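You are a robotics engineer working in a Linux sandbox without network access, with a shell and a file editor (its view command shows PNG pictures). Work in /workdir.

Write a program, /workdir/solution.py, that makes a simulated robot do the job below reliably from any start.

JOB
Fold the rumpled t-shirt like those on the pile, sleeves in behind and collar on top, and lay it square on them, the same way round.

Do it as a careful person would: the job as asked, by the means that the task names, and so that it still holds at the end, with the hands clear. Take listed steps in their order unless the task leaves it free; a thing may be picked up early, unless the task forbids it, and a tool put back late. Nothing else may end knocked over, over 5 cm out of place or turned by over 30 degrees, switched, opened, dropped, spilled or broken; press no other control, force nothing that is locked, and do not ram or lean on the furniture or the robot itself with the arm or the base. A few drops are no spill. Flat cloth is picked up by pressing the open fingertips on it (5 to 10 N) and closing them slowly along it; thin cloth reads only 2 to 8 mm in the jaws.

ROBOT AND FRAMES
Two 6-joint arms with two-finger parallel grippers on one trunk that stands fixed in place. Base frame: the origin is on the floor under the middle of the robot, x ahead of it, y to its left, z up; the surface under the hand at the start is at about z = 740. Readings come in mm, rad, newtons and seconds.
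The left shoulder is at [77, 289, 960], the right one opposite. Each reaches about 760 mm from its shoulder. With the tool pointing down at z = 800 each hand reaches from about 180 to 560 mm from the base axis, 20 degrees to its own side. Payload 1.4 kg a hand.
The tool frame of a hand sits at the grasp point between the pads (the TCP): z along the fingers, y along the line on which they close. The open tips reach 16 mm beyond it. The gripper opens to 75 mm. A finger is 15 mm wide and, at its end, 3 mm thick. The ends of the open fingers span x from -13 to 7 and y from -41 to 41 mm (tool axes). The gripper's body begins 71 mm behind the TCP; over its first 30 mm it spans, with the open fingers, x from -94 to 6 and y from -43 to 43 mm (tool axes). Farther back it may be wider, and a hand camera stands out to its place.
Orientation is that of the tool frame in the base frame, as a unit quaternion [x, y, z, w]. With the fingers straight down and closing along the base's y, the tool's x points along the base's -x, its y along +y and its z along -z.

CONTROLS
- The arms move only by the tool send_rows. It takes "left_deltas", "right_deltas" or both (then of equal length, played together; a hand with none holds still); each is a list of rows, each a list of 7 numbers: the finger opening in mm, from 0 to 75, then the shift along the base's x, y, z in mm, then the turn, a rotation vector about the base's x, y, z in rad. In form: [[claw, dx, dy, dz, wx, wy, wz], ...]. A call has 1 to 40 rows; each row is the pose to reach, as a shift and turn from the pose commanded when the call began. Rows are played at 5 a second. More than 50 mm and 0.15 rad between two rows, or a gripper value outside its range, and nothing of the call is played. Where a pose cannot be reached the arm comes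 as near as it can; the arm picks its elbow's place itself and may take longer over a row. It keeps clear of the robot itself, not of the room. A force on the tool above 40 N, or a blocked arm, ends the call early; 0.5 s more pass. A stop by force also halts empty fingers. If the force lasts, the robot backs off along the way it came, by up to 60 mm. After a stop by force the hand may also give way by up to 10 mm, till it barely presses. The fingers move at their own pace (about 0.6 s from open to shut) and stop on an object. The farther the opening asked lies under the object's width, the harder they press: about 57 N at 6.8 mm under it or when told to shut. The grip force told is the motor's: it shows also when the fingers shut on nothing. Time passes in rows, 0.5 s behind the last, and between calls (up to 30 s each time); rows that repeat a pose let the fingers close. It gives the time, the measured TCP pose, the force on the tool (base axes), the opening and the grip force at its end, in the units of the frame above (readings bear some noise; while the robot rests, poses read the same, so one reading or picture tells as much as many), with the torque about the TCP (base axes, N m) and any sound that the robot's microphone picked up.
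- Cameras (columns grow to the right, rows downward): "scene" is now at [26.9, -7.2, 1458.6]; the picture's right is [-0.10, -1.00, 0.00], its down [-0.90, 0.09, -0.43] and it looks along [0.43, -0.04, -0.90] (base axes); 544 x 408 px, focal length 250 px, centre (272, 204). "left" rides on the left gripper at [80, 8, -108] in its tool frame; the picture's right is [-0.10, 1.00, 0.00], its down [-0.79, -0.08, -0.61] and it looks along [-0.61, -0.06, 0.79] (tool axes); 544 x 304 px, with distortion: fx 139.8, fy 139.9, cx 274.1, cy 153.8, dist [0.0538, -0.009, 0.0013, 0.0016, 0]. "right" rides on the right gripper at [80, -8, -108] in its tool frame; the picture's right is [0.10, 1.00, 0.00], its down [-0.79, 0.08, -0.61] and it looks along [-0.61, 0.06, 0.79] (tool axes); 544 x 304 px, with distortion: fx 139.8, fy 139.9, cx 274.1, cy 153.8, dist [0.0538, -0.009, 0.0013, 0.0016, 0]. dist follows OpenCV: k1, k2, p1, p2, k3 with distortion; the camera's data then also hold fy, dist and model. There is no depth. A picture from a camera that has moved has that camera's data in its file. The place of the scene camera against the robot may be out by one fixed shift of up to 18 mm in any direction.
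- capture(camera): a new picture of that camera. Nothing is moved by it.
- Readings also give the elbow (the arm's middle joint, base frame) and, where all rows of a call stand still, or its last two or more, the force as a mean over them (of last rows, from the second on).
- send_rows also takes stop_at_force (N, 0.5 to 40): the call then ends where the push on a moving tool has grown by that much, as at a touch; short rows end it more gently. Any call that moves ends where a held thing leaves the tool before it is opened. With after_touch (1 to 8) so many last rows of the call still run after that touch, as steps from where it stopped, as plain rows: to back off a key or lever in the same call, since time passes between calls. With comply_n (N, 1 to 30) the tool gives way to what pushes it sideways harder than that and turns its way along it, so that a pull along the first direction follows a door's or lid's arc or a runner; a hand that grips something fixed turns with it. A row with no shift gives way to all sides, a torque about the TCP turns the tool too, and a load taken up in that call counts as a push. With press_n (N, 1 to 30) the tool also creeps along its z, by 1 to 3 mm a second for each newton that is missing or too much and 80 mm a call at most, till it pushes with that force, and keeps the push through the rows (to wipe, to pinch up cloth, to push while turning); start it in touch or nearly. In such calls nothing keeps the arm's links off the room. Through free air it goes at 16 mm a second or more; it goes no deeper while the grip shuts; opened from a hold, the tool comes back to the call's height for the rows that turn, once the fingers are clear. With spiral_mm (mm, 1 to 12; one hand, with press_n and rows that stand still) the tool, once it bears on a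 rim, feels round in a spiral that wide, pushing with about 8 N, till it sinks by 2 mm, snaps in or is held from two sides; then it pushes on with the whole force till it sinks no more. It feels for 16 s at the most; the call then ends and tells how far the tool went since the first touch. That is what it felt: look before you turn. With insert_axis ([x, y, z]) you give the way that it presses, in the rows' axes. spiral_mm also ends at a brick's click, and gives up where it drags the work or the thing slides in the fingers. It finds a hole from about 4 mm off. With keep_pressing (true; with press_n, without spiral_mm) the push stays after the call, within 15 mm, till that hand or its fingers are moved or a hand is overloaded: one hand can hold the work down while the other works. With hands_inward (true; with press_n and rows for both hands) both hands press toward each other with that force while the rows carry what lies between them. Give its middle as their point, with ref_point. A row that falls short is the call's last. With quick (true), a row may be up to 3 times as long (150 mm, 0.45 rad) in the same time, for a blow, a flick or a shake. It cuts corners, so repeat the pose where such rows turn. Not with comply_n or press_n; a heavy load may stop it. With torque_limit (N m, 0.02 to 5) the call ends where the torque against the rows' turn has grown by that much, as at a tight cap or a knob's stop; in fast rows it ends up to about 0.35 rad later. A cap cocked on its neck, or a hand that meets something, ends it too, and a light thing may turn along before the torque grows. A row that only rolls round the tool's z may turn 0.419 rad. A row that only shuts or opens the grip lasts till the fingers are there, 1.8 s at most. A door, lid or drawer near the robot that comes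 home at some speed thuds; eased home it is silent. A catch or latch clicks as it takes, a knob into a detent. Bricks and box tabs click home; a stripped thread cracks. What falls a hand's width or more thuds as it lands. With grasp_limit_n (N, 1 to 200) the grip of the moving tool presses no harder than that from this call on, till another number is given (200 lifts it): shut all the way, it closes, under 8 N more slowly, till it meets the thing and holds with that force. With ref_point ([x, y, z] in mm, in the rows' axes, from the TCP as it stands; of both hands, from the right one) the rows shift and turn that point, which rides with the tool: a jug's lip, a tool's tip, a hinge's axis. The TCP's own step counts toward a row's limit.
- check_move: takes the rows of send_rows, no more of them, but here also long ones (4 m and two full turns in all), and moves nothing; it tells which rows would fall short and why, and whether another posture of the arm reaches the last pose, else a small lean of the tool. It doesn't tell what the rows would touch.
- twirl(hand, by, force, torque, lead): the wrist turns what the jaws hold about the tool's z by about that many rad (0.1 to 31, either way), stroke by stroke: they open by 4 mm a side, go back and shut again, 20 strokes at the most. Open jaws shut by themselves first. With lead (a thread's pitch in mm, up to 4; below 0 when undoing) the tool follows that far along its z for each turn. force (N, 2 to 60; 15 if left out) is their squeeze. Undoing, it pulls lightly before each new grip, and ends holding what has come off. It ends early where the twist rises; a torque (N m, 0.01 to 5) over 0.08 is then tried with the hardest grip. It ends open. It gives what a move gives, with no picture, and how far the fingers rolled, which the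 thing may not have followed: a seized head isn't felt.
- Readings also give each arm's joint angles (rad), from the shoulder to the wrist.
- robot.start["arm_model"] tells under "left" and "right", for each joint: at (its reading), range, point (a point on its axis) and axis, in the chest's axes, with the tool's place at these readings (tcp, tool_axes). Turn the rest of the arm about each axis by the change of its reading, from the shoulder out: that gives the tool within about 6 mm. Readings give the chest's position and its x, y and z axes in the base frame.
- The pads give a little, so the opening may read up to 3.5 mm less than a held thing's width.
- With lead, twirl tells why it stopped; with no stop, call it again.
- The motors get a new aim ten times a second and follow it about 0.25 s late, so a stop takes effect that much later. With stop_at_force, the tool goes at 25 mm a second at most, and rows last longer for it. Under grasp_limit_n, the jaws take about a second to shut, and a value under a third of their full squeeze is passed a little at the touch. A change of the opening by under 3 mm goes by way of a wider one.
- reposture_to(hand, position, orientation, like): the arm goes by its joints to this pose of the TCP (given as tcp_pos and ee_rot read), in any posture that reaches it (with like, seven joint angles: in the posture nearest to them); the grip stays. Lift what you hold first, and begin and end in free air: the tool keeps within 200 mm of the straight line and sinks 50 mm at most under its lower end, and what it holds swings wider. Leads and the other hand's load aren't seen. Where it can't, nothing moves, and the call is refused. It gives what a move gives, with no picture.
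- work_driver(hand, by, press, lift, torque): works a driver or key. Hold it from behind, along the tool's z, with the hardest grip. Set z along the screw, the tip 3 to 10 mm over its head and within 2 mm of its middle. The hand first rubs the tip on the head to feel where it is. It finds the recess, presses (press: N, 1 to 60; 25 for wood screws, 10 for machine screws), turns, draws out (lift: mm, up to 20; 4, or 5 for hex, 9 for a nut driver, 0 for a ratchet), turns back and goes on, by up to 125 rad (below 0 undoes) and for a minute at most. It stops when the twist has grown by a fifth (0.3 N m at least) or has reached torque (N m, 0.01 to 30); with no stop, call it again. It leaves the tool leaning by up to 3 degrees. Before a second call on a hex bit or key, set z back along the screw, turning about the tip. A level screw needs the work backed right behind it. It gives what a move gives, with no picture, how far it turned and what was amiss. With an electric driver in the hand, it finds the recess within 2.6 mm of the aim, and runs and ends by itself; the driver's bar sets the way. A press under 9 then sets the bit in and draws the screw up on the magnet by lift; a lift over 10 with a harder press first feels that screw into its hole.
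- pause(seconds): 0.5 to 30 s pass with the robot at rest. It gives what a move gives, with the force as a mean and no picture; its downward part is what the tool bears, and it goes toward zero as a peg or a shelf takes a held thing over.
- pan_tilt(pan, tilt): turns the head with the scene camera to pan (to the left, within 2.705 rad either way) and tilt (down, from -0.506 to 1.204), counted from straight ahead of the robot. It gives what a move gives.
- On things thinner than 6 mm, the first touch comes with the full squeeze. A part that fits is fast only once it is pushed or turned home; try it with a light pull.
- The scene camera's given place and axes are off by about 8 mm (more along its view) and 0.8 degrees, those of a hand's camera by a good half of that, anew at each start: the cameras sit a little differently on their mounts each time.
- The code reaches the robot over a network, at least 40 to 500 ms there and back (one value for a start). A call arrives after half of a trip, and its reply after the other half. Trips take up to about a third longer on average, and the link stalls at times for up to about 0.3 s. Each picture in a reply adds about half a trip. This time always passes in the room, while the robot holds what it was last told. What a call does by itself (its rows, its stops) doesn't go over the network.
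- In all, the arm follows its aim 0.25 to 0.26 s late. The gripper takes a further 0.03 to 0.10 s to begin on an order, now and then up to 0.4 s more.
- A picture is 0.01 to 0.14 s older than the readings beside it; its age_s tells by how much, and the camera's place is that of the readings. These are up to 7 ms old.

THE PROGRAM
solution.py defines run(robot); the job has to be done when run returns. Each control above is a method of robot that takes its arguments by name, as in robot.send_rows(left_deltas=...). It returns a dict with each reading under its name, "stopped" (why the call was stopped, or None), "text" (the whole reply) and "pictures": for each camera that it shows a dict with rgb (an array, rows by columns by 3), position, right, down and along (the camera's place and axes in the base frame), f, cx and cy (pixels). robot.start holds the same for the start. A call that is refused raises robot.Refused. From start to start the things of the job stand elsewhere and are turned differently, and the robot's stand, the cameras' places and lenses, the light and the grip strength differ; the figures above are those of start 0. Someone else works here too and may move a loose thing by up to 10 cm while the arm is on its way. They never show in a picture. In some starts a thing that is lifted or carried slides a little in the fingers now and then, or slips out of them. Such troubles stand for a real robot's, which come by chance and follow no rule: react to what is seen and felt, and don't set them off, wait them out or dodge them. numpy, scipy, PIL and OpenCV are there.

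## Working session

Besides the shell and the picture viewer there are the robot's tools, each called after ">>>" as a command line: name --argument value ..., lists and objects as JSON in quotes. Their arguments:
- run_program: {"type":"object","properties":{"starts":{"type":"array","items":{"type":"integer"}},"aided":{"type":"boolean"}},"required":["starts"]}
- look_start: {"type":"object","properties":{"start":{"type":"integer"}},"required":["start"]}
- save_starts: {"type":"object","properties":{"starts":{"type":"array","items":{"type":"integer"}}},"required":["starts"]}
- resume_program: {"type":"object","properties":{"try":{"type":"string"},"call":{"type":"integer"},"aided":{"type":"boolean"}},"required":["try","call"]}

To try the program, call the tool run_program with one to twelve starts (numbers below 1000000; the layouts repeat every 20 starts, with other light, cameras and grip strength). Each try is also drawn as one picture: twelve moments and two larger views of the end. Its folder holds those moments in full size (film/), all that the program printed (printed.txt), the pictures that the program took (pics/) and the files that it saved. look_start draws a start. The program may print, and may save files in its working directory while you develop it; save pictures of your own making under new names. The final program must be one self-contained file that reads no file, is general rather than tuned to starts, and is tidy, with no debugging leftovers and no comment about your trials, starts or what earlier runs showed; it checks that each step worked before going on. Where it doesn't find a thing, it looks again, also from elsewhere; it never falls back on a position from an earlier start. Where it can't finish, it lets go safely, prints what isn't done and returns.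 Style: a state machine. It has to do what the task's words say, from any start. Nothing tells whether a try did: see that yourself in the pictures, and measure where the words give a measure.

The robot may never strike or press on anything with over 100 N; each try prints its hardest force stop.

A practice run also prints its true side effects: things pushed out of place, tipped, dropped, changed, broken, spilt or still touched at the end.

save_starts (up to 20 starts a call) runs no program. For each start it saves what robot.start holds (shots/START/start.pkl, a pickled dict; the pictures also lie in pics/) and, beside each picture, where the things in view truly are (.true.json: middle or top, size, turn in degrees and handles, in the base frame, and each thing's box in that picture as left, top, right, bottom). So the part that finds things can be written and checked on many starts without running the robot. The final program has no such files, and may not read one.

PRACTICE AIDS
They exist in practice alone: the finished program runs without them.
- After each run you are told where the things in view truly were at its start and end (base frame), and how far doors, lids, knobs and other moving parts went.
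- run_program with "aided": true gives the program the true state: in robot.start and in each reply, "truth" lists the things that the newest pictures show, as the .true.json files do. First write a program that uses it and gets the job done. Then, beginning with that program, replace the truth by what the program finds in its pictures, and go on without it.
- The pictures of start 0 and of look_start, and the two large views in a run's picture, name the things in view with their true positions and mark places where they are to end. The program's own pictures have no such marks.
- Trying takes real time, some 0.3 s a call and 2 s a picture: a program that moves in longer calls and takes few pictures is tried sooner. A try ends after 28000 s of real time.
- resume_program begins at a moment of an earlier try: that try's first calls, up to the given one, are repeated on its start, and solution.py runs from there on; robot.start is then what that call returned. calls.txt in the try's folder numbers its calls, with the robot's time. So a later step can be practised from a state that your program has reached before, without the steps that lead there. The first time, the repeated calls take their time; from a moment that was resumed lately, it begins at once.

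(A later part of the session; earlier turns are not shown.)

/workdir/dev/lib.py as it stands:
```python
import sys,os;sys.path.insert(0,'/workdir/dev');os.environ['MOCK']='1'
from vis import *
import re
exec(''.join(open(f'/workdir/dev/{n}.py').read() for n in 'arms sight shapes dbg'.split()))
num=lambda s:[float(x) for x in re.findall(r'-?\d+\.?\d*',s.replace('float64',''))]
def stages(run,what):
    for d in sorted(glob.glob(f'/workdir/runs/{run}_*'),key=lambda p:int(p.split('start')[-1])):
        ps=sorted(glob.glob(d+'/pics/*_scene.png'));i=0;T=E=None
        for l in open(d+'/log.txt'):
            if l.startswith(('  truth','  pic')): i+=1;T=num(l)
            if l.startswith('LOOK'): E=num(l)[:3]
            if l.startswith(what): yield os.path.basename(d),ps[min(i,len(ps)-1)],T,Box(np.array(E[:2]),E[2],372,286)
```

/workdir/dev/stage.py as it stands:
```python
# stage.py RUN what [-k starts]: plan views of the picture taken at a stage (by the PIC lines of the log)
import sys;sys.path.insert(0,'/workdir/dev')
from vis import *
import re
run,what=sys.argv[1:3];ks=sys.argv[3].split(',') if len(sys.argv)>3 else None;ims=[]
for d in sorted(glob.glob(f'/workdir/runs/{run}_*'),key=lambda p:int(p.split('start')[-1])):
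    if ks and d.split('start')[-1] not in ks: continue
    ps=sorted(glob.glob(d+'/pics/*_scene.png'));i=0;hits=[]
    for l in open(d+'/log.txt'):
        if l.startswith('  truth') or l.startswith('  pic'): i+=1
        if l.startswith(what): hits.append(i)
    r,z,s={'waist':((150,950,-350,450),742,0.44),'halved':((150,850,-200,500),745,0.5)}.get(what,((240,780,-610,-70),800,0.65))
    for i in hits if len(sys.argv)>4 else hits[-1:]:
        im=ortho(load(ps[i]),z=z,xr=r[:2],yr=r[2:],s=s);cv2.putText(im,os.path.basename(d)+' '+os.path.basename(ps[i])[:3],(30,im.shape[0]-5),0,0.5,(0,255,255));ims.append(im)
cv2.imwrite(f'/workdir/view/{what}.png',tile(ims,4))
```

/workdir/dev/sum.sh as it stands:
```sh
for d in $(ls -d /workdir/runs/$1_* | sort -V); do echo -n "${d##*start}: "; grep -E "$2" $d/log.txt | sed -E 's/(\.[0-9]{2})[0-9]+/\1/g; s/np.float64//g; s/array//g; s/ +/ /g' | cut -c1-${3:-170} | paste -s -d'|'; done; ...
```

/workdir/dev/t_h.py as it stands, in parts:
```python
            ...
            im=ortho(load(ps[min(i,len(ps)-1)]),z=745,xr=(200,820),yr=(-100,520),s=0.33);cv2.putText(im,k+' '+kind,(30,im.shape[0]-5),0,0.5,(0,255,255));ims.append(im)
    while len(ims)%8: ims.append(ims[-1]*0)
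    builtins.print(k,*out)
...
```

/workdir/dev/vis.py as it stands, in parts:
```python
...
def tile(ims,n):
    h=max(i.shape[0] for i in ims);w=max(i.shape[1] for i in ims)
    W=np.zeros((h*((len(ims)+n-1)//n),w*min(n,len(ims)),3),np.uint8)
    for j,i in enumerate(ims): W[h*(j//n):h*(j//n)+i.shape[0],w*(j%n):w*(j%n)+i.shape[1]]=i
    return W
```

>>> run_program --starts '[101,106,107,110,102,108,96,98,100,104,109,111]' --aided true

```text
start 101: the program ran to its end; ended at 116 s after 44 calls; force stops 0; side effects: none; picture: runs/035_start101/film.png
truly, at the start (base frame, mm): blue t-shirt middle [454.0, 5.0, 753.0], its own corners (two of the hem, then the upper outer ends) [[681.0, 125.0, 742.0], [627.0, -310.0, 742.0], [290.0, -80.0, 741.0], [342.0, -77.0, 751.0]], the middle of its top edge [340.0, 170.0, 747.0], 46% lying open
truly, at the end (base frame, mm): blue t-shirt middle [487.0, 176.0, 751.0], its own corners (two of the hem, then the upper outer ends) [[676.0, 172.0, 742.0], [307.0, 2.0, 747.0], [305.0, 47.0, 773.0], [702.0, 179.0, 741.0]], the middle of its top edge [539.0, -10.0, 745.0], 46% lying open; folded blue t-shirt middle [446.0, -553.0, 769.0], turned -94.0 degrees; folded blue t-shirt middle [451.0, -566.0, 749.0], turned -96.0 degrees

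start 106: the program ran to its end; ended at 125 s after 48 calls; force stops 0; side effects: none; picture: runs/035_start106/film.png
truly, at the start (base frame, mm): blue t-shirt middle [374.0, 7.0, 753.0], its own corners (two of the hem, then the upper outer ends) [[605.0, 119.0, 742.0], [537.0, -314.0, 742.0], [207.0, -73.0, 741.0], [260.0, -71.0, 751.0]], the middle of its top edge [266.0, 175.0, 747.0], 46% lying open
truly, at the end (base frame, mm): blue t-shirt middle [463.0, 164.0, 751.0], its own corners (two of the hem, then the upper outer ends) [[620.0, 122.0, 742.0], [275.0, -30.0, 747.0], [322.0, 29.0, 745.0], [640.0, 181.0, 741.0]], the middle of its top edge [540.0, -2.0, 742.0], 42% lying open; folded blue t-shirt middle [422.0, -524.0, 769.0], turned -87.0 degrees; folded blue t-shirt middle [427.0, -530.0, 749.0], turned -90.0 degrees

start 107: the program ran to its end; ended at 117 s after 44 calls; force stops 0; side effects: work shirt is still touched; picture: runs/035_start107/film.png
truly, at the start (base frame, mm): blue t-shirt middle [475.0, 52.0, 753.0], its own corners (two of the hem, then the upper outer ends) [[710.0, 153.0, 742.0], [624.0, -276.0, 742.0], [305.0, -21.0, 741.0], [357.0, -22.0, 751.0]], the middle of its top edge [374.0, 224.0, 747.0], 45% lying open
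truly, at the end (base frame, mm): blue t-shirt middle [322.0, 495.0, 834.0], its own corners (two of the hem, then the upper outer ends) [[325.0, 564.0, 742.0], [348.0, 345.0, 742.0], [327.0, 379.0, 761.0], [241.0, 572.0, 742.0]], the middle of its top edge [513.0, 492.0, 742.0], 18% lying open; folded blue t-shirt middle [488.0, -488.0, 769.0], turned -97.0 degrees; folded blue t-shirt middle [491.0, -500.0, 749.0], turned -100.0 degrees

start 110: the program ran to its end; ended at 107 s after 44 calls; force stops 0; side effects: none; picture: runs/035_start110/film.png
truly, at the start (base frame, mm): blue t-shirt middle [377.0, 112.0, 753.0], its own corners (two of the hem, then the upper outer ends) [[596.0, 245.0, 742.0], [570.0, -192.0, 742.0], [218.0, 16.0, 741.0], [270.0, 23.0, 751.0]], the middle of its top edge [253.0, 269.0, 747.0], 45% lying open; folded blue t-shirt middle [419.0, -412.0, 769.0], turned -96.0 degrees; folded blue t-shirt middle [423.0, -425.0, 749.0], turned -99.0 degrees
truly, at the end (base frame, mm): blue t-shirt middle [485.0, 173.0, 749.0], its own corners (two of the hem, then the upper outer ends) [[736.0, 128.0, 747.0], [308.0, -34.0, 752.0], [300.0, 37.0, 748.0], [684.0, 210.0, 745.0]], the middle of its top edge [552.0, -16.0, 744.0], 46% lying open; folded blue t-shirt middle [419.0, -412.0, 769.0], turned -96.0 degrees; folded blue t-shirt middle [423.0, -425.0, 749.0], turned -99.0 degrees

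start 102: the program ran to its end; ended at 101 s after 44 calls; force stops 0; side effects: none; picture: runs/035_start102/film.png
truly, at the start (base frame, mm): blue t-shirt middle [424.0, 10.0, 753.0], its own corners (two of the hem, then the upper outer ends) [[649.0, 134.0, 742.0], [603.0, -302.0, 742.0], [262.0, -78.0, 741.0], [314.0, -74.0, 751.0]], the middle of its top edge [308.0, 173.0, 747.0], 46% lying open
truly, at the end (base frame, mm): blue t-shirt middle [478.0, 175.0, 752.0], its own corners (two of the hem, then the upper outer ends) [[734.0, 157.0, 742.0], [321.0, -6.0, 744.0], [314.0, 44.0, 750.0], [664.0, 160.0, 774.0]], the middle of its top edge [550.0, -10.0, 749.0], 42% lying open; folded blue t-shirt middle [437.0, -541.0, 769.0], turned -85.0 degrees; folded blue t-shirt middle [442.0, -544.0, 749.0], turned -88.0 degrees

start 108: the program ran to its end; ended at 112 s after 45 calls; force stops 0; side effects: none; picture: runs/035_start108/film.png
truly, at the start (base frame, mm): blue t-shirt middle [445.0, 0.0, 753.0], its own corners (two of the hem, then the upper outer ends) [[680.0, 104.0, 742.0], [597.0, -326.0, 742.0], [276.0, -74.0, 741.0], [328.0, -74.0, 751.0]], the middle of its top edge [343.0, 172.0, 747.0], 45% lying open
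truly, at the end (base frame, mm): blue t-shirt middle [443.0, 172.0, 751.0], its own corners (two of the hem, then the upper outer ends) [[665.0, 148.0, 742.0], [266.0, 43.0, 742.0], [269.0, 33.0, 763.0], [631.0, 106.0, 757.0]], the middle of its top edge [487.0, -36.0, 742.0], 45% lying open; folded blue t-shirt middle [467.0, -541.0, 769.0], turned -92.0 degrees; folded blue t-shirt middle [472.0, -553.0, 749.0], turned -95.0 degrees

start 96: the program ran to its end; ended at 96 s after 44 calls; force stops 0; side effects: none; picture: runs/035_start96/film.png
truly, at the start (base frame, mm): blue t-shirt middle [448.0, 31.0, 753.0], its own corners (two of the hem, then the upper outer ends) [[671.0, 158.0, 742.0], [631.0, -278.0, 742.0], [286.0, -59.0, 741.0], [339.0, -54.0, 751.0]], the middle of its top edge [329.0, 192.0, 747.0], 46% lying open; folded blue t-shirt middle [455.0, -525.0, 769.0], turned -94.0 degrees; folded blue t-shirt middle [460.0, -538.0, 749.0], turned -96.0 degrees
truly, at the end (base frame, mm): blue t-shirt middle [471.0, 169.0, 750.0], its own corners (two of the hem, then the upper outer ends) [[704.0, 103.0, 742.0], [287.0, 4.0, 742.0], [321.0, 21.0, 753.0], [692.0, 181.0, 750.0]], the middle of its top edge [523.0, -24.0, 742.0], 45% lying open; folded blue t-shirt middle [455.0, -525.0, 769.0], turned -94.0 degrees; folded blue t-shirt middle [460.0, -538.0, 749.0], turned -96.0 degrees

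start 98: the program ran to its end; ended at 105 s after 44 calls; force stops 0; side effects: none; picture: runs/035_start98/film.png
truly, at the start (base frame, mm): blue t-shirt middle [441.0, 12.0, 753.0], its own corners (two of the hem, then the upper outer ends) [[676.0, 114.0, 742.0], [590.0, -316.0, 742.0], [271.0, -61.0, 741.0], [323.0, -62.0, 751.0]], the middle of its top edge [340.0, 184.0, 747.0], 46% lying open
truly, at the end (base frame, mm): blue t-shirt middle [482.0, 178.0, 750.0], its own corners (two of the hem, then the upper outer ends) [[718.0, 128.0, 748.0], [287.0, 3.0, 745.0], [310.0, 22.0, 764.0], [688.0, 200.0, 745.0]], the middle of its top edge [552.0, -13.0, 742.0], 45% lying open; folded blue t-shirt middle [501.0, -540.0, 769.0], turned -83.0 degrees; folded blue t-shirt middle [506.0, -540.0, 749.0], turned -85.0 degrees

start 100: the program ran to its end; ended at 93 s after 44 calls; force stops 0; side effects: none; picture: runs/035_start100/film.png
truly, at the start (base frame, mm): blue t-shirt middle [454.0, 0.0, 753.0], its own corners (two of the hem, then the upper outer ends) [[685.0, 111.0, 742.0], [616.0, -321.0, 742.0], [287.0, -79.0, 741.0], [340.0, -78.0, 751.0]], the middle of its top edge [347.0, 169.0, 747.0], 46% lying open; folded blue t-shirt middle [506.0, -534.0, 769.0], turned -92.0 degrees; folded blue t-shirt middle [511.0, -545.0, 749.0], turned -95.0 degrees
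truly, at the end (base frame, mm): blue t-shirt middle [483.0, 174.0, 748.0], its own corners (two of the hem, then the upper outer ends) [[732.0, 113.0, 744.0], [302.0, -7.0, 742.0], [300.0, 35.0, 746.0], [692.0, 178.0, 745.0]], the middle of its top edge [521.0, -21.0, 743.0], 45% lying open; folded blue t-shirt middle [506.0, -534.0, 769.0], turned -92.0 degrees; folded blue t-shirt middle [511.0, -545.0, 749.0], turned -95.0 degrees

start 104: the program ran to its end; ended at 111 s after 48 calls; force stops 0; side effects: none; picture: runs/035_start104/film.png
truly, at the start (base frame, mm): blue t-shirt middle [421.0, 9.0, 753.0], its own corners (two of the hem, then the upper outer ends) [[653.0, 118.0, 742.0], [579.0, -314.0, 742.0], [253.0, -68.0, 741.0], [305.0, -68.0, 751.0]], the middle of its top edge [315.0, 179.0, 747.0], 46% lying open; folded blue t-shirt middle [512.0, -533.0, 769.0], turned -99.0 degrees; folded blue t-shirt middle [515.0, -542.0, 749.0], turned -102.0 degrees
truly, at the end (base frame, mm): blue t-shirt middle [471.0, 175.0, 750.0], its own corners (two of the hem, then the upper outer ends) [[733.0, 144.0, 742.0], [305.0, -13.0, 742.0], [266.0, 51.0, 758.0], [673.0, 183.0, 745.0]], the middle of its top edge [505.0, -21.0, 742.0], 44% lying open; folded blue t-shirt middle [512.0, -533.0, 769.0], turned -99.0 degrees; folded blue t-shirt middle [515.0, -542.0, 749.0], turned -102.0 degrees

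start 109: the program ran to its end; ended at 117 s after 44 calls; force stops 0; side effects: none; picture: runs/035_start109/film.png
truly, at the start (base frame, mm): blue t-shirt middle [395.0, 51.0, 753.0], its own corners (two of the hem, then the upper outer ends) [[626.0, 163.0, 742.0], [558.0, -270.0, 742.0], [228.0, -28.0, 741.0], [281.0, -27.0, 751.0]], the middle of its top edge [287.0, 220.0, 747.0], 46% lying open
truly, at the end (base frame, mm): blue t-shirt middle [451.0, 172.0, 749.0], its own corners (two of the hem, then the upper outer ends) [[690.0, 102.0, 742.0], [273.0, 19.0, 744.0], [319.0, 48.0, 754.0], [698.0, 172.0, 741.0]], the middle of its top edge [475.0, -24.0, 742.0], 46% lying open; folded blue t-shirt middle [462.0, -475.0, 769.0], turned -96.0 degrees; folded blue t-shirt middle [466.0, -488.0, 749.0], turned -99.0 degrees

start 111: the program ran to its end; ended at 109 s after 44 calls; force stops 0; side effects: none; picture: runs/035_start111/film.png
truly, at the start (base frame, mm): blue t-shirt middle [431.0, 34.0, 753.0], its own corners (two of the hem, then the upper outer ends) [[674.0, 115.0, 742.0], [550.0, -306.0, 742.0], [255.0, -23.0, 741.0], [307.0, -28.0, 751.0]], the middle of its top edge [346.0, 215.0, 747.0], 46% lying open
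truly, at the end (base frame, mm): blue t-shirt middle [475.0, 178.0, 750.0], its own corners (two of the hem, then the upper outer ends) [[691.0, 145.0, 749.0], [284.0, -12.0, 743.0], [293.0, 40.0, 761.0], [685.0, 195.0, 745.0]], the middle of its top edge [525.0, -14.0, 746.0], 45% lying open; folded blue t-shirt middle [467.0, -554.0, 769.0], turned -89.0 degrees; folded blue t-shirt middle [473.0, -562.0, 749.0], turned -92.0 degrees
```

```bash
cd /workdir; sed -i 's/while len(ims)%8/while len(ims)%3/; s/s=0.33/s=0.42/; s/^cv2.imwrite.*/cv2.imwrite("\/workdir\/view\/lays.png",tile(ims,6))/' dev/t_h.py; python3 dev/t_h.py 035; python3 dev/t_hang.py 035; sh dev/sum.sh 035 "^halved|FAIL|NOTE"; python3 dev/stage.py 035 halved
```

```text
96 w271 r:308,9(234,254) R:343,-2(251,242) Rs:344,-6(269,254)
98 w271 r:333,30(239,256) R:335,23(252,260) Rs:342,22(251,258)
100 w280 r:338,-2(263,261) R:341,-7(266,273) Rs:344,-9(265,276)
101 w267 R:341,-4(253,266) l:340,9(224,261) ls:336,2(200,261)
102 w279 r:331,18(235,261) R:337,22(233,270) Rs:338,22(229,272)
104 w251 r:334,-12(247,262) R:338,-19(246,267) Rs:335,-22(238,273)
106 w281 r:329,21(271,260) R:321,11(262,266) Rs:326,19(230,280)
107 w280 r:331,8(267,266) R:346,7(260,268) Rs:345,12(216,268)
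108 w284 r:340,-37(220,196) R:343,-34(215,207) Rs:345,-34(219,207)
109 w269 r:324,-50(263,221) R:320,-58(268,227) Rs:329,-53(266,233)
110 w276 r:329,19(265,284) R:343,16(262,292) Rs:345,17(257,292)
111 w266 r:296,-8(242,258) R:328,-9(214,270) Rs:334,-9(225,267)
R first 1 [ 341.   -4.  253.  226.  266. -215.] [0. 0. 0. 0. 0. 0.]
R later 11 [ 336.   -4.  249.  208.  259. -223.] [ 9. 24. 19. 30. 23. 15.]
Rs later 11 [ 339.   -4.  243.  206.  262. -224.] [ 6. 24. 19. 32. 23. 13.]
l later 1 [ 340.   10.  224.  221.  262. -214.] [0. 0. 0. 0. 0. 0.]
ls later 1 [ 337.    3.  200.  184.  262. -216.] [0. 0. 0. 0. 0. 0.]
r first 11 [ 327.   -0.  250.  202.  253. -226.] [13. 24. 16. 30. 23. 18.]
96 flat 375 neck [ 66 -19] hem [-247  231] [-236 -236] 
   hang 383 [ 28  -9 313] [-26 204 338] [ -67 -224  291] [-10.0, 2.0, 0.0, 2.7] [5.0, 3.0, -3.0, 3.4] 
   hang 380 [ 33 -21 324] [-38 213 329] [ -82 -207  288] [-11.0, 1.0, 0.0, 2.7] [6.0, 2.0, -3.0, 3.4]
98 flat 381 neck [ 96 -23] hem [-236  228] [-219 -218] 
   hang 395 [ 18   2 322] [-27 221 320] [ -51 -217  297] [-11.0, 3.0, -1.0, 3.8] [3.0, 2.0, -3.0, 3.0] 
   hang 390 [ 24   4 329] [-20 234 317] [ -38 -213  300] [-11.0, 2.0, 0.0, 3.5] [6.0, 1.0, -3.0, 3.0]
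100 flat 387 neck [72 -8] hem [-227  246] [-246 -226] 
   hang 413 [ 21   2 315] [ -6 247 303] [ -43 -212  313] [-11.0, 4.0, 0.0, 3.0] [2.0, 0.0, -2.0, 3.2] 
   hang 408 [ 19  -9 332] [-14 251 299] [ -45 -204  317] [-12.0, 3.0, -1.0, 2.8] [4.0, 2.0, -4.0, 3.2]
101 flat 391 neck [91 -6] hem [-235  235] [-249 -228] 
   hang 403 [ 32 -14 317] [-16 241 306] [ -25 -216  310] [-9.0, 3.0, 0.0, 3.1] [4.0, 2.0, -1.0, 3.1] 
   hang 411 [ 46  -8 317] [-34 222 327] [ -34 -221  313] [-10.0, 3.0, -1.0, 2.9] [3.0, 2.0, 0.0, 3.1]
102 flat 362 neck [ 65 -41] hem [-258  242] [-243 -219] 
   hang 381 [ 39  -5 326] [-39 220 330] [ -71 -197  304] [-10.0, 4.0, -1.0, 4.0] [5.0, 2.0, 0.0, 2.3] 
   hang 377 [ 36  -4 337] [-21 239 324] [ -49 -197  313] [-12.0, 2.0, 0.0, 4.0] [6.0, 3.0, -4.0, 2.3]
104 flat 377 neck [ 90 -32] hem [-196  239] [-243 -191] 
   hang 384 [ 25 -20 299] [-19 237 308] [ -63 -199  297] [-10.0, 3.0, -1.0, 3.4] [4.0, 3.0, -4.0, 3.4] 
   hang 379 [ 37 -35 315] [  6 242 295] [ -41 -203  308] [-12.0, 3.0, 0.0, 3.4] [6.0, 4.0, -2.0, 3.4]
106 flat 364 neck [127  21] hem [-194  193] [-240 -242] 
   hang 382 [ 31  -3 300] [-37 174 333] [ -53 -246  296] [-10.0, 4.0, -2.0, 3.1] [2.0, 1.0, -3.0, 2.7] 
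   hang 379 [ 38  -9 312] [-39 189 328] [ -40 -244  299] [-2.0, -1.0, 3.0, 3.1] [4.0, 3.0, -1.0, 2.7]
107 flat 389 neck [ 55 -29] hem [-241  227] [-239 -224] 
   hang 408 [ 26   7 298] [-38 236 310] [ -38 -220  300] [-6.0, 0.0, 0.0, 3.2] [3.0, 1.0, -2.0, 3.2] 
   hang 404 [ 27 -10 317] [-33 248 301] [ -37 -210  302] [-11.0, 3.0, 0.0, 2.9] [5.0, 2.0, -4.0, 3.2]
108 flat 340 neck [ 75 -54] hem [-260  223] [-227 -230] 
   hang 355 [ 31 -45 315] [-21 202 293] [ -52 -234  255] [-8.0, 0.0, 0.0, 3.7] [5.0, 4.0, -3.0, 3.7] 
   hang 350 [ 33 -54 328] [-10 212 282] [ -65 -206  261] [-13.0, 1.0, -1.0, 3.3] [7.0, 4.0, -4.0, 3.7]
109 flat 373 neck [ 94 -55] hem [-258  213] [-197 -241] 
   hang 378 [ 18 -51 305] [-15 180 330] [ -83 -229  267] [-14.0, 1.0, 1.0, 3.3] [9.0, 3.0, -3.0, 3.9] 
   hang 373 [ 15 -64 315] [-21 201 322] [ -48 -236  275] [-15.0, 0.0, 2.0, 3.3] [9.0, 3.0, -9.0, 3.9]
110 flat 384 neck [100  16] hem [-221  221] [-244 -235] 
   hang 408 [  8  10 300] [-36 234 302] [ -59 -212  315] [-9.0, 5.0, -1.0, 3.4] [1.0, 2.0, -3.0, 2.9] 
   hang 404 [ 38  -7 316] [ -1 239 296] [ -30 -215  321] [-10.0, 4.0, 0.0, 3.4] [3.0, 1.0, -3.0, 2.9]
111 flat 388 neck [ 60 -40] hem [-234  245] [-209 -221] 
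   hang 402 [ 20  -3 304] [-23 237 321] [ -42 -226  297] [-8.0, 3.0, 0.0, 3.0] [2.0, 1.0, -2.0, 3.0] 
   hang 397 [ 36 -20 321] [-18 240 311] [ -21 -223  302] [-11.0, 2.0, 0.0, 3.0] [4.0, 2.0, -4.0, 2.8]
96: halved [439.4 337.4] -1.27 stray 1.7 print 164 collar [382.3 -18. ] -0.04 8.9 chest 217 seams [215.0, 241.0]
98: halved [447. 339.8] -1.29 stray 1.0 print 166 collar [386.2 -4. ] -0.07 7.1 chest 219 seams [224.0, 243.0]
100: halved [446.6 366.4] -1.29 stray 0.7 print 166 collar [387.3 -26. ] -0.03 7.7 chest 220 seams [234.0, 241.0]
101: halved [444.8 327.4] -1.26 stray 0.8 print 159 collar [378.1 -10. ] -0.03 6.9 chest 218 seams [213.0, 226.0]
102: halved [421.5 334.8] -1.22 stray 1.6 print 154 collar [379.8 -16. ] -0.0 15.1 chest 225 seams [235.0, 214.0]
104: halved [421.8 305.3] -1.33 stray 0.7 print 153 collar [367.5 -14. ] 0.05 7.6 chest 214 seams [220.0, 211.0]
106: halved [425.6 322.1] -1.27 stray 0.9 print 156 collar [359.8 60. ] -0.31 11.5 chest 203 seams [246.0, 214.0]
107: 
108:  NOTE ["left hand out of reach, approached as far as the arm can: row 1 (row 1: the arm can't take that pose from this posture; short by 0.0 mm and 0.05 rad)"]|halved [399.1 354.1] -1.31 stray 1.2 print 190 collar [413.1 -14. ] 0.05 5.7 chest 222 seams [238.0, 222.0]
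109: halved [419. 331.1] -1.35 stray 1.0 print 167 collar [388.9 -24. ] 0.07 4.6 chest 221 seams [228.0, 219.0]
110: halved [464.4 323.3] -1.25 stray 0.6 print 154 collar [377.5 -12. ] -0.02 8.4 chest 222 seams [231.0, 244.0]
111: halved [455.2 330.5] -1.29 stray 1.1 print 161 collar [376.8 -16. ] -0.04 7.3 chest 214 seams [228.0, 235.0]
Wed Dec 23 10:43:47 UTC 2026
```

View /workdir/view/halved.png

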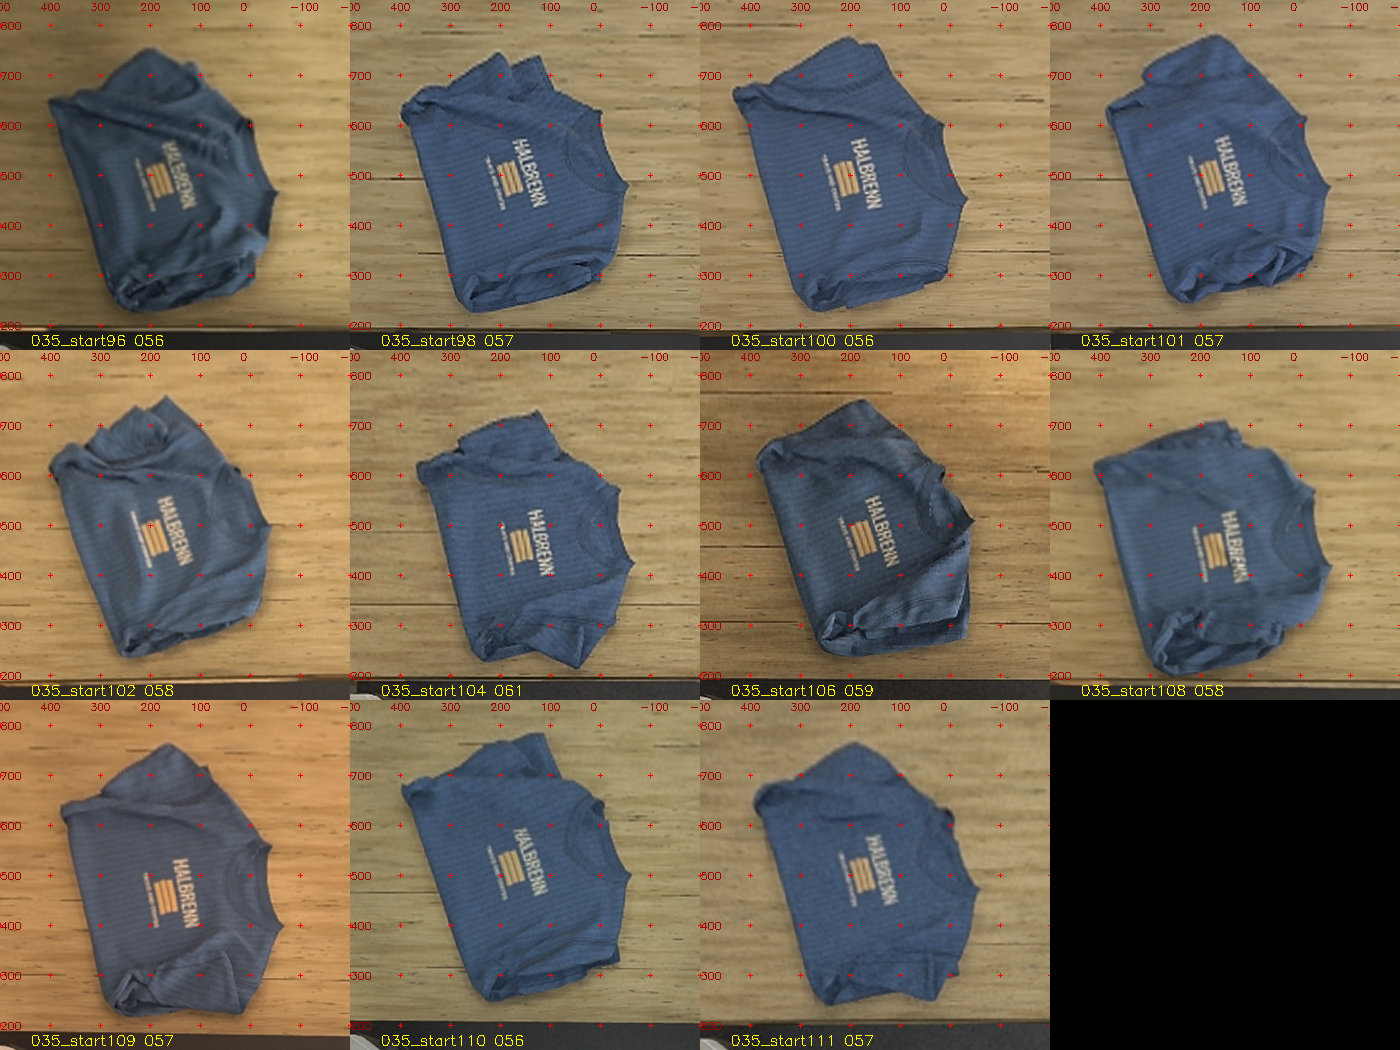

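View /workdir/runs/035_start107/film.png

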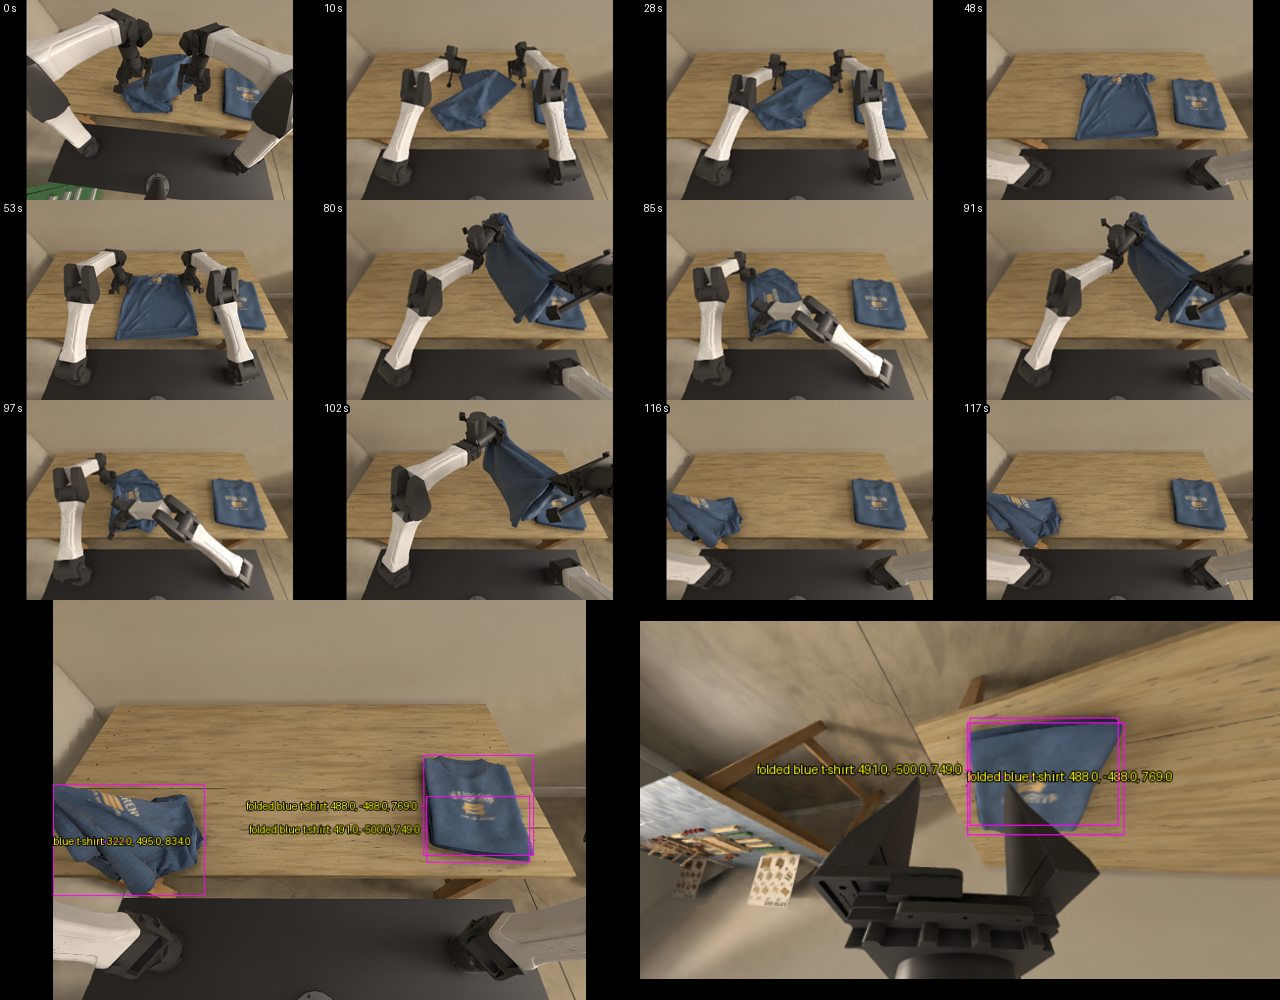

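```bash
cd /workdir; tail -12 runs/035_start107/log.txt | cut -c1-250; tail -12 runs/035_start107/calls.txt | cut -c1-200; grep VAR runs/035*/log.txt
```

```text
LAY R [640 370 748] [283 269 760] 417
hang l [ 664  -91 1180] err [  0   5 -13] F [-6  3  0] open 2.9 55.5
hang r [ 294 -214 1180] err [ 4  0 -6] F [ 0  0 -3] open 2.9 50.5
  truth [[686, -26, 860], [260, -177, 872], [280, -241, 956], [680, -90, 976]] neck [481, -184, 844] top 1189.0 corners [[725, -146, 980], [689, -25, 871], [249, -185, 968], [283, -284, 1101]] centre [483.0, -158.0, 1022.0]
  truth [[692, 158, 744], [312, -3, 742], [319, 39, 761], [655, 198, 744]] neck [551, -15, 742] top 821.0 corners [[724, 163, 756], [619, 384, 745], [252, 254, 764], [309, -11, 749]] centre [494.0, 175.0, 753.0]
LAY Rs [617 362 751] [275 266 760] 389
  GAP 18 [3 1 9] [632.3 362.7 827. ] [255. 266. 827.]
park l [ 230  560 1009] err [-2  5 -6] F [1 3 0] open 73.1 0.1
park r [ 230 -560 1009] err [ 3 -1 -7] F [-2  2 -1] open 72.8 0.0
  truth [[325, 564, 742], [348, 345, 742], [327, 380, 761], [234, 576, 745]] neck [513, 492, 742] top 1082.0 corners [[504, 534, 745], [285, 626, 771], [190, 415, 801], [351, 338, 750]] centre [322.0, 497.0, 834.0]
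  PILE [([488, -488, 769], -7.0), ([491, -500, 749], -10.0)]
LOOK [ 492.8 -491.1] -0.15 t 116.4
33 91.2 s capture
34 96.6 s send_rows
35 96.8 s capture
36 102.3 s send_rows
37 102.4 s capture
38 107.5 s send_rows
39 107.7 s capture
40 109.5 s send_rows
41 110.8 s send_rows
42 112.9 s send_rows
43 116.4 s send_rows
44 116.5 s capture
runs/035_start100/log.txt:VAR 5 {'order': 'rRR'}
runs/035_start101/log.txt:VAR 2 {'order': 'Rll'}
runs/035_start102/log.txt:VAR 19 {'order': 'rRR'}
runs/035_start104/log.txt:VAR 5 {'order': 'rRR'}
runs/035_start106/log.txt:VAR 4 {'order': 'rRR'}
runs/035_start107/log.txt:VAR 1 {'order': 'rRR'}
runs/035_start108/log.txt:VAR 4 {'order': 'rRR'}
runs/035_start109/log.txt:VAR 12 {'order': 'rRR'}
runs/035_start110/log.txt:VAR 10 {'order': 'rRR'}
runs/035_start111/log.txt:VAR 1 {'order': 'rRR'}
runs/035_start96/log.txt:VAR 5 {'order': 'rRR'}
runs/035_start98/log.txt:VAR 4 {'order': 'rRR'}
```

```bash
cd /workdir; python3 - <<'EOF'
import cv2,glob,sys
sys.path.insert(0,'dev')
from vis import *
ims=[]
for k in (107,100,101):
  ps=sorted(glob.glob(f'runs/035_start{k}/pics/*_scene.png'))
  for j,p in enumerate(ps[-7:-1]):
    im=cv2.imread(p);im=im[20:150,230:340] if j%2==0 else im[70:200,130:240]
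    im=np.clip(im.astype(np.float32)*1.8,0,255).astype(np.uint8)
    ims.append(cv2.resize(im,None,fx=2.6,fy=2.6,interpolation=cv2.INTER_CUBIC))
cv2.imwrite('view/t.png',tile(ims,6))
EOF
for d in runs/035_*; do echo -n "$d "; grep -B3 "^LAY" $d/log.txt | grep -o "top [0-9]*" | tr '\n' ' '; echo; done
```

```text
runs/035_start100 top 1183 top 786 top 1178 top 781 top 1173 top 783 
runs/035_start101 top 1193 top 782 top 1190 top 785 top 1186 top 787 
runs/035_start102 top 1194 top 792 top 1194 top 785 top 1191 top 786 
runs/035_start104 top 1204 top 792 top 1202 top 782 top 1197 top 787 
runs/035_start106 top 1200 top 790 top 1200 top 787 top 1198 top 787 
runs/035_start107 top 1192 top 782 top 1192 top 816 top 1189 top 821 
runs/035_start108 top 1216 top 789 top 1211 top 789 top 1207 top 788 
runs/035_start109 top 1216 top 784 top 1213 top 784 top 1212 top 785 
runs/035_start110 top 1187 top 782 top 1186 top 782 top 1182 top 785 
runs/035_start111 top 1199 top 787 top 1197 top 789 top 1193 top 786 
runs/035_start96 top 1194 top 778 top 1192 top 784 top 1188 top 784 
runs/035_start98 top 1194 top 781 top 1194 top 780 top 1191 top 783 
```

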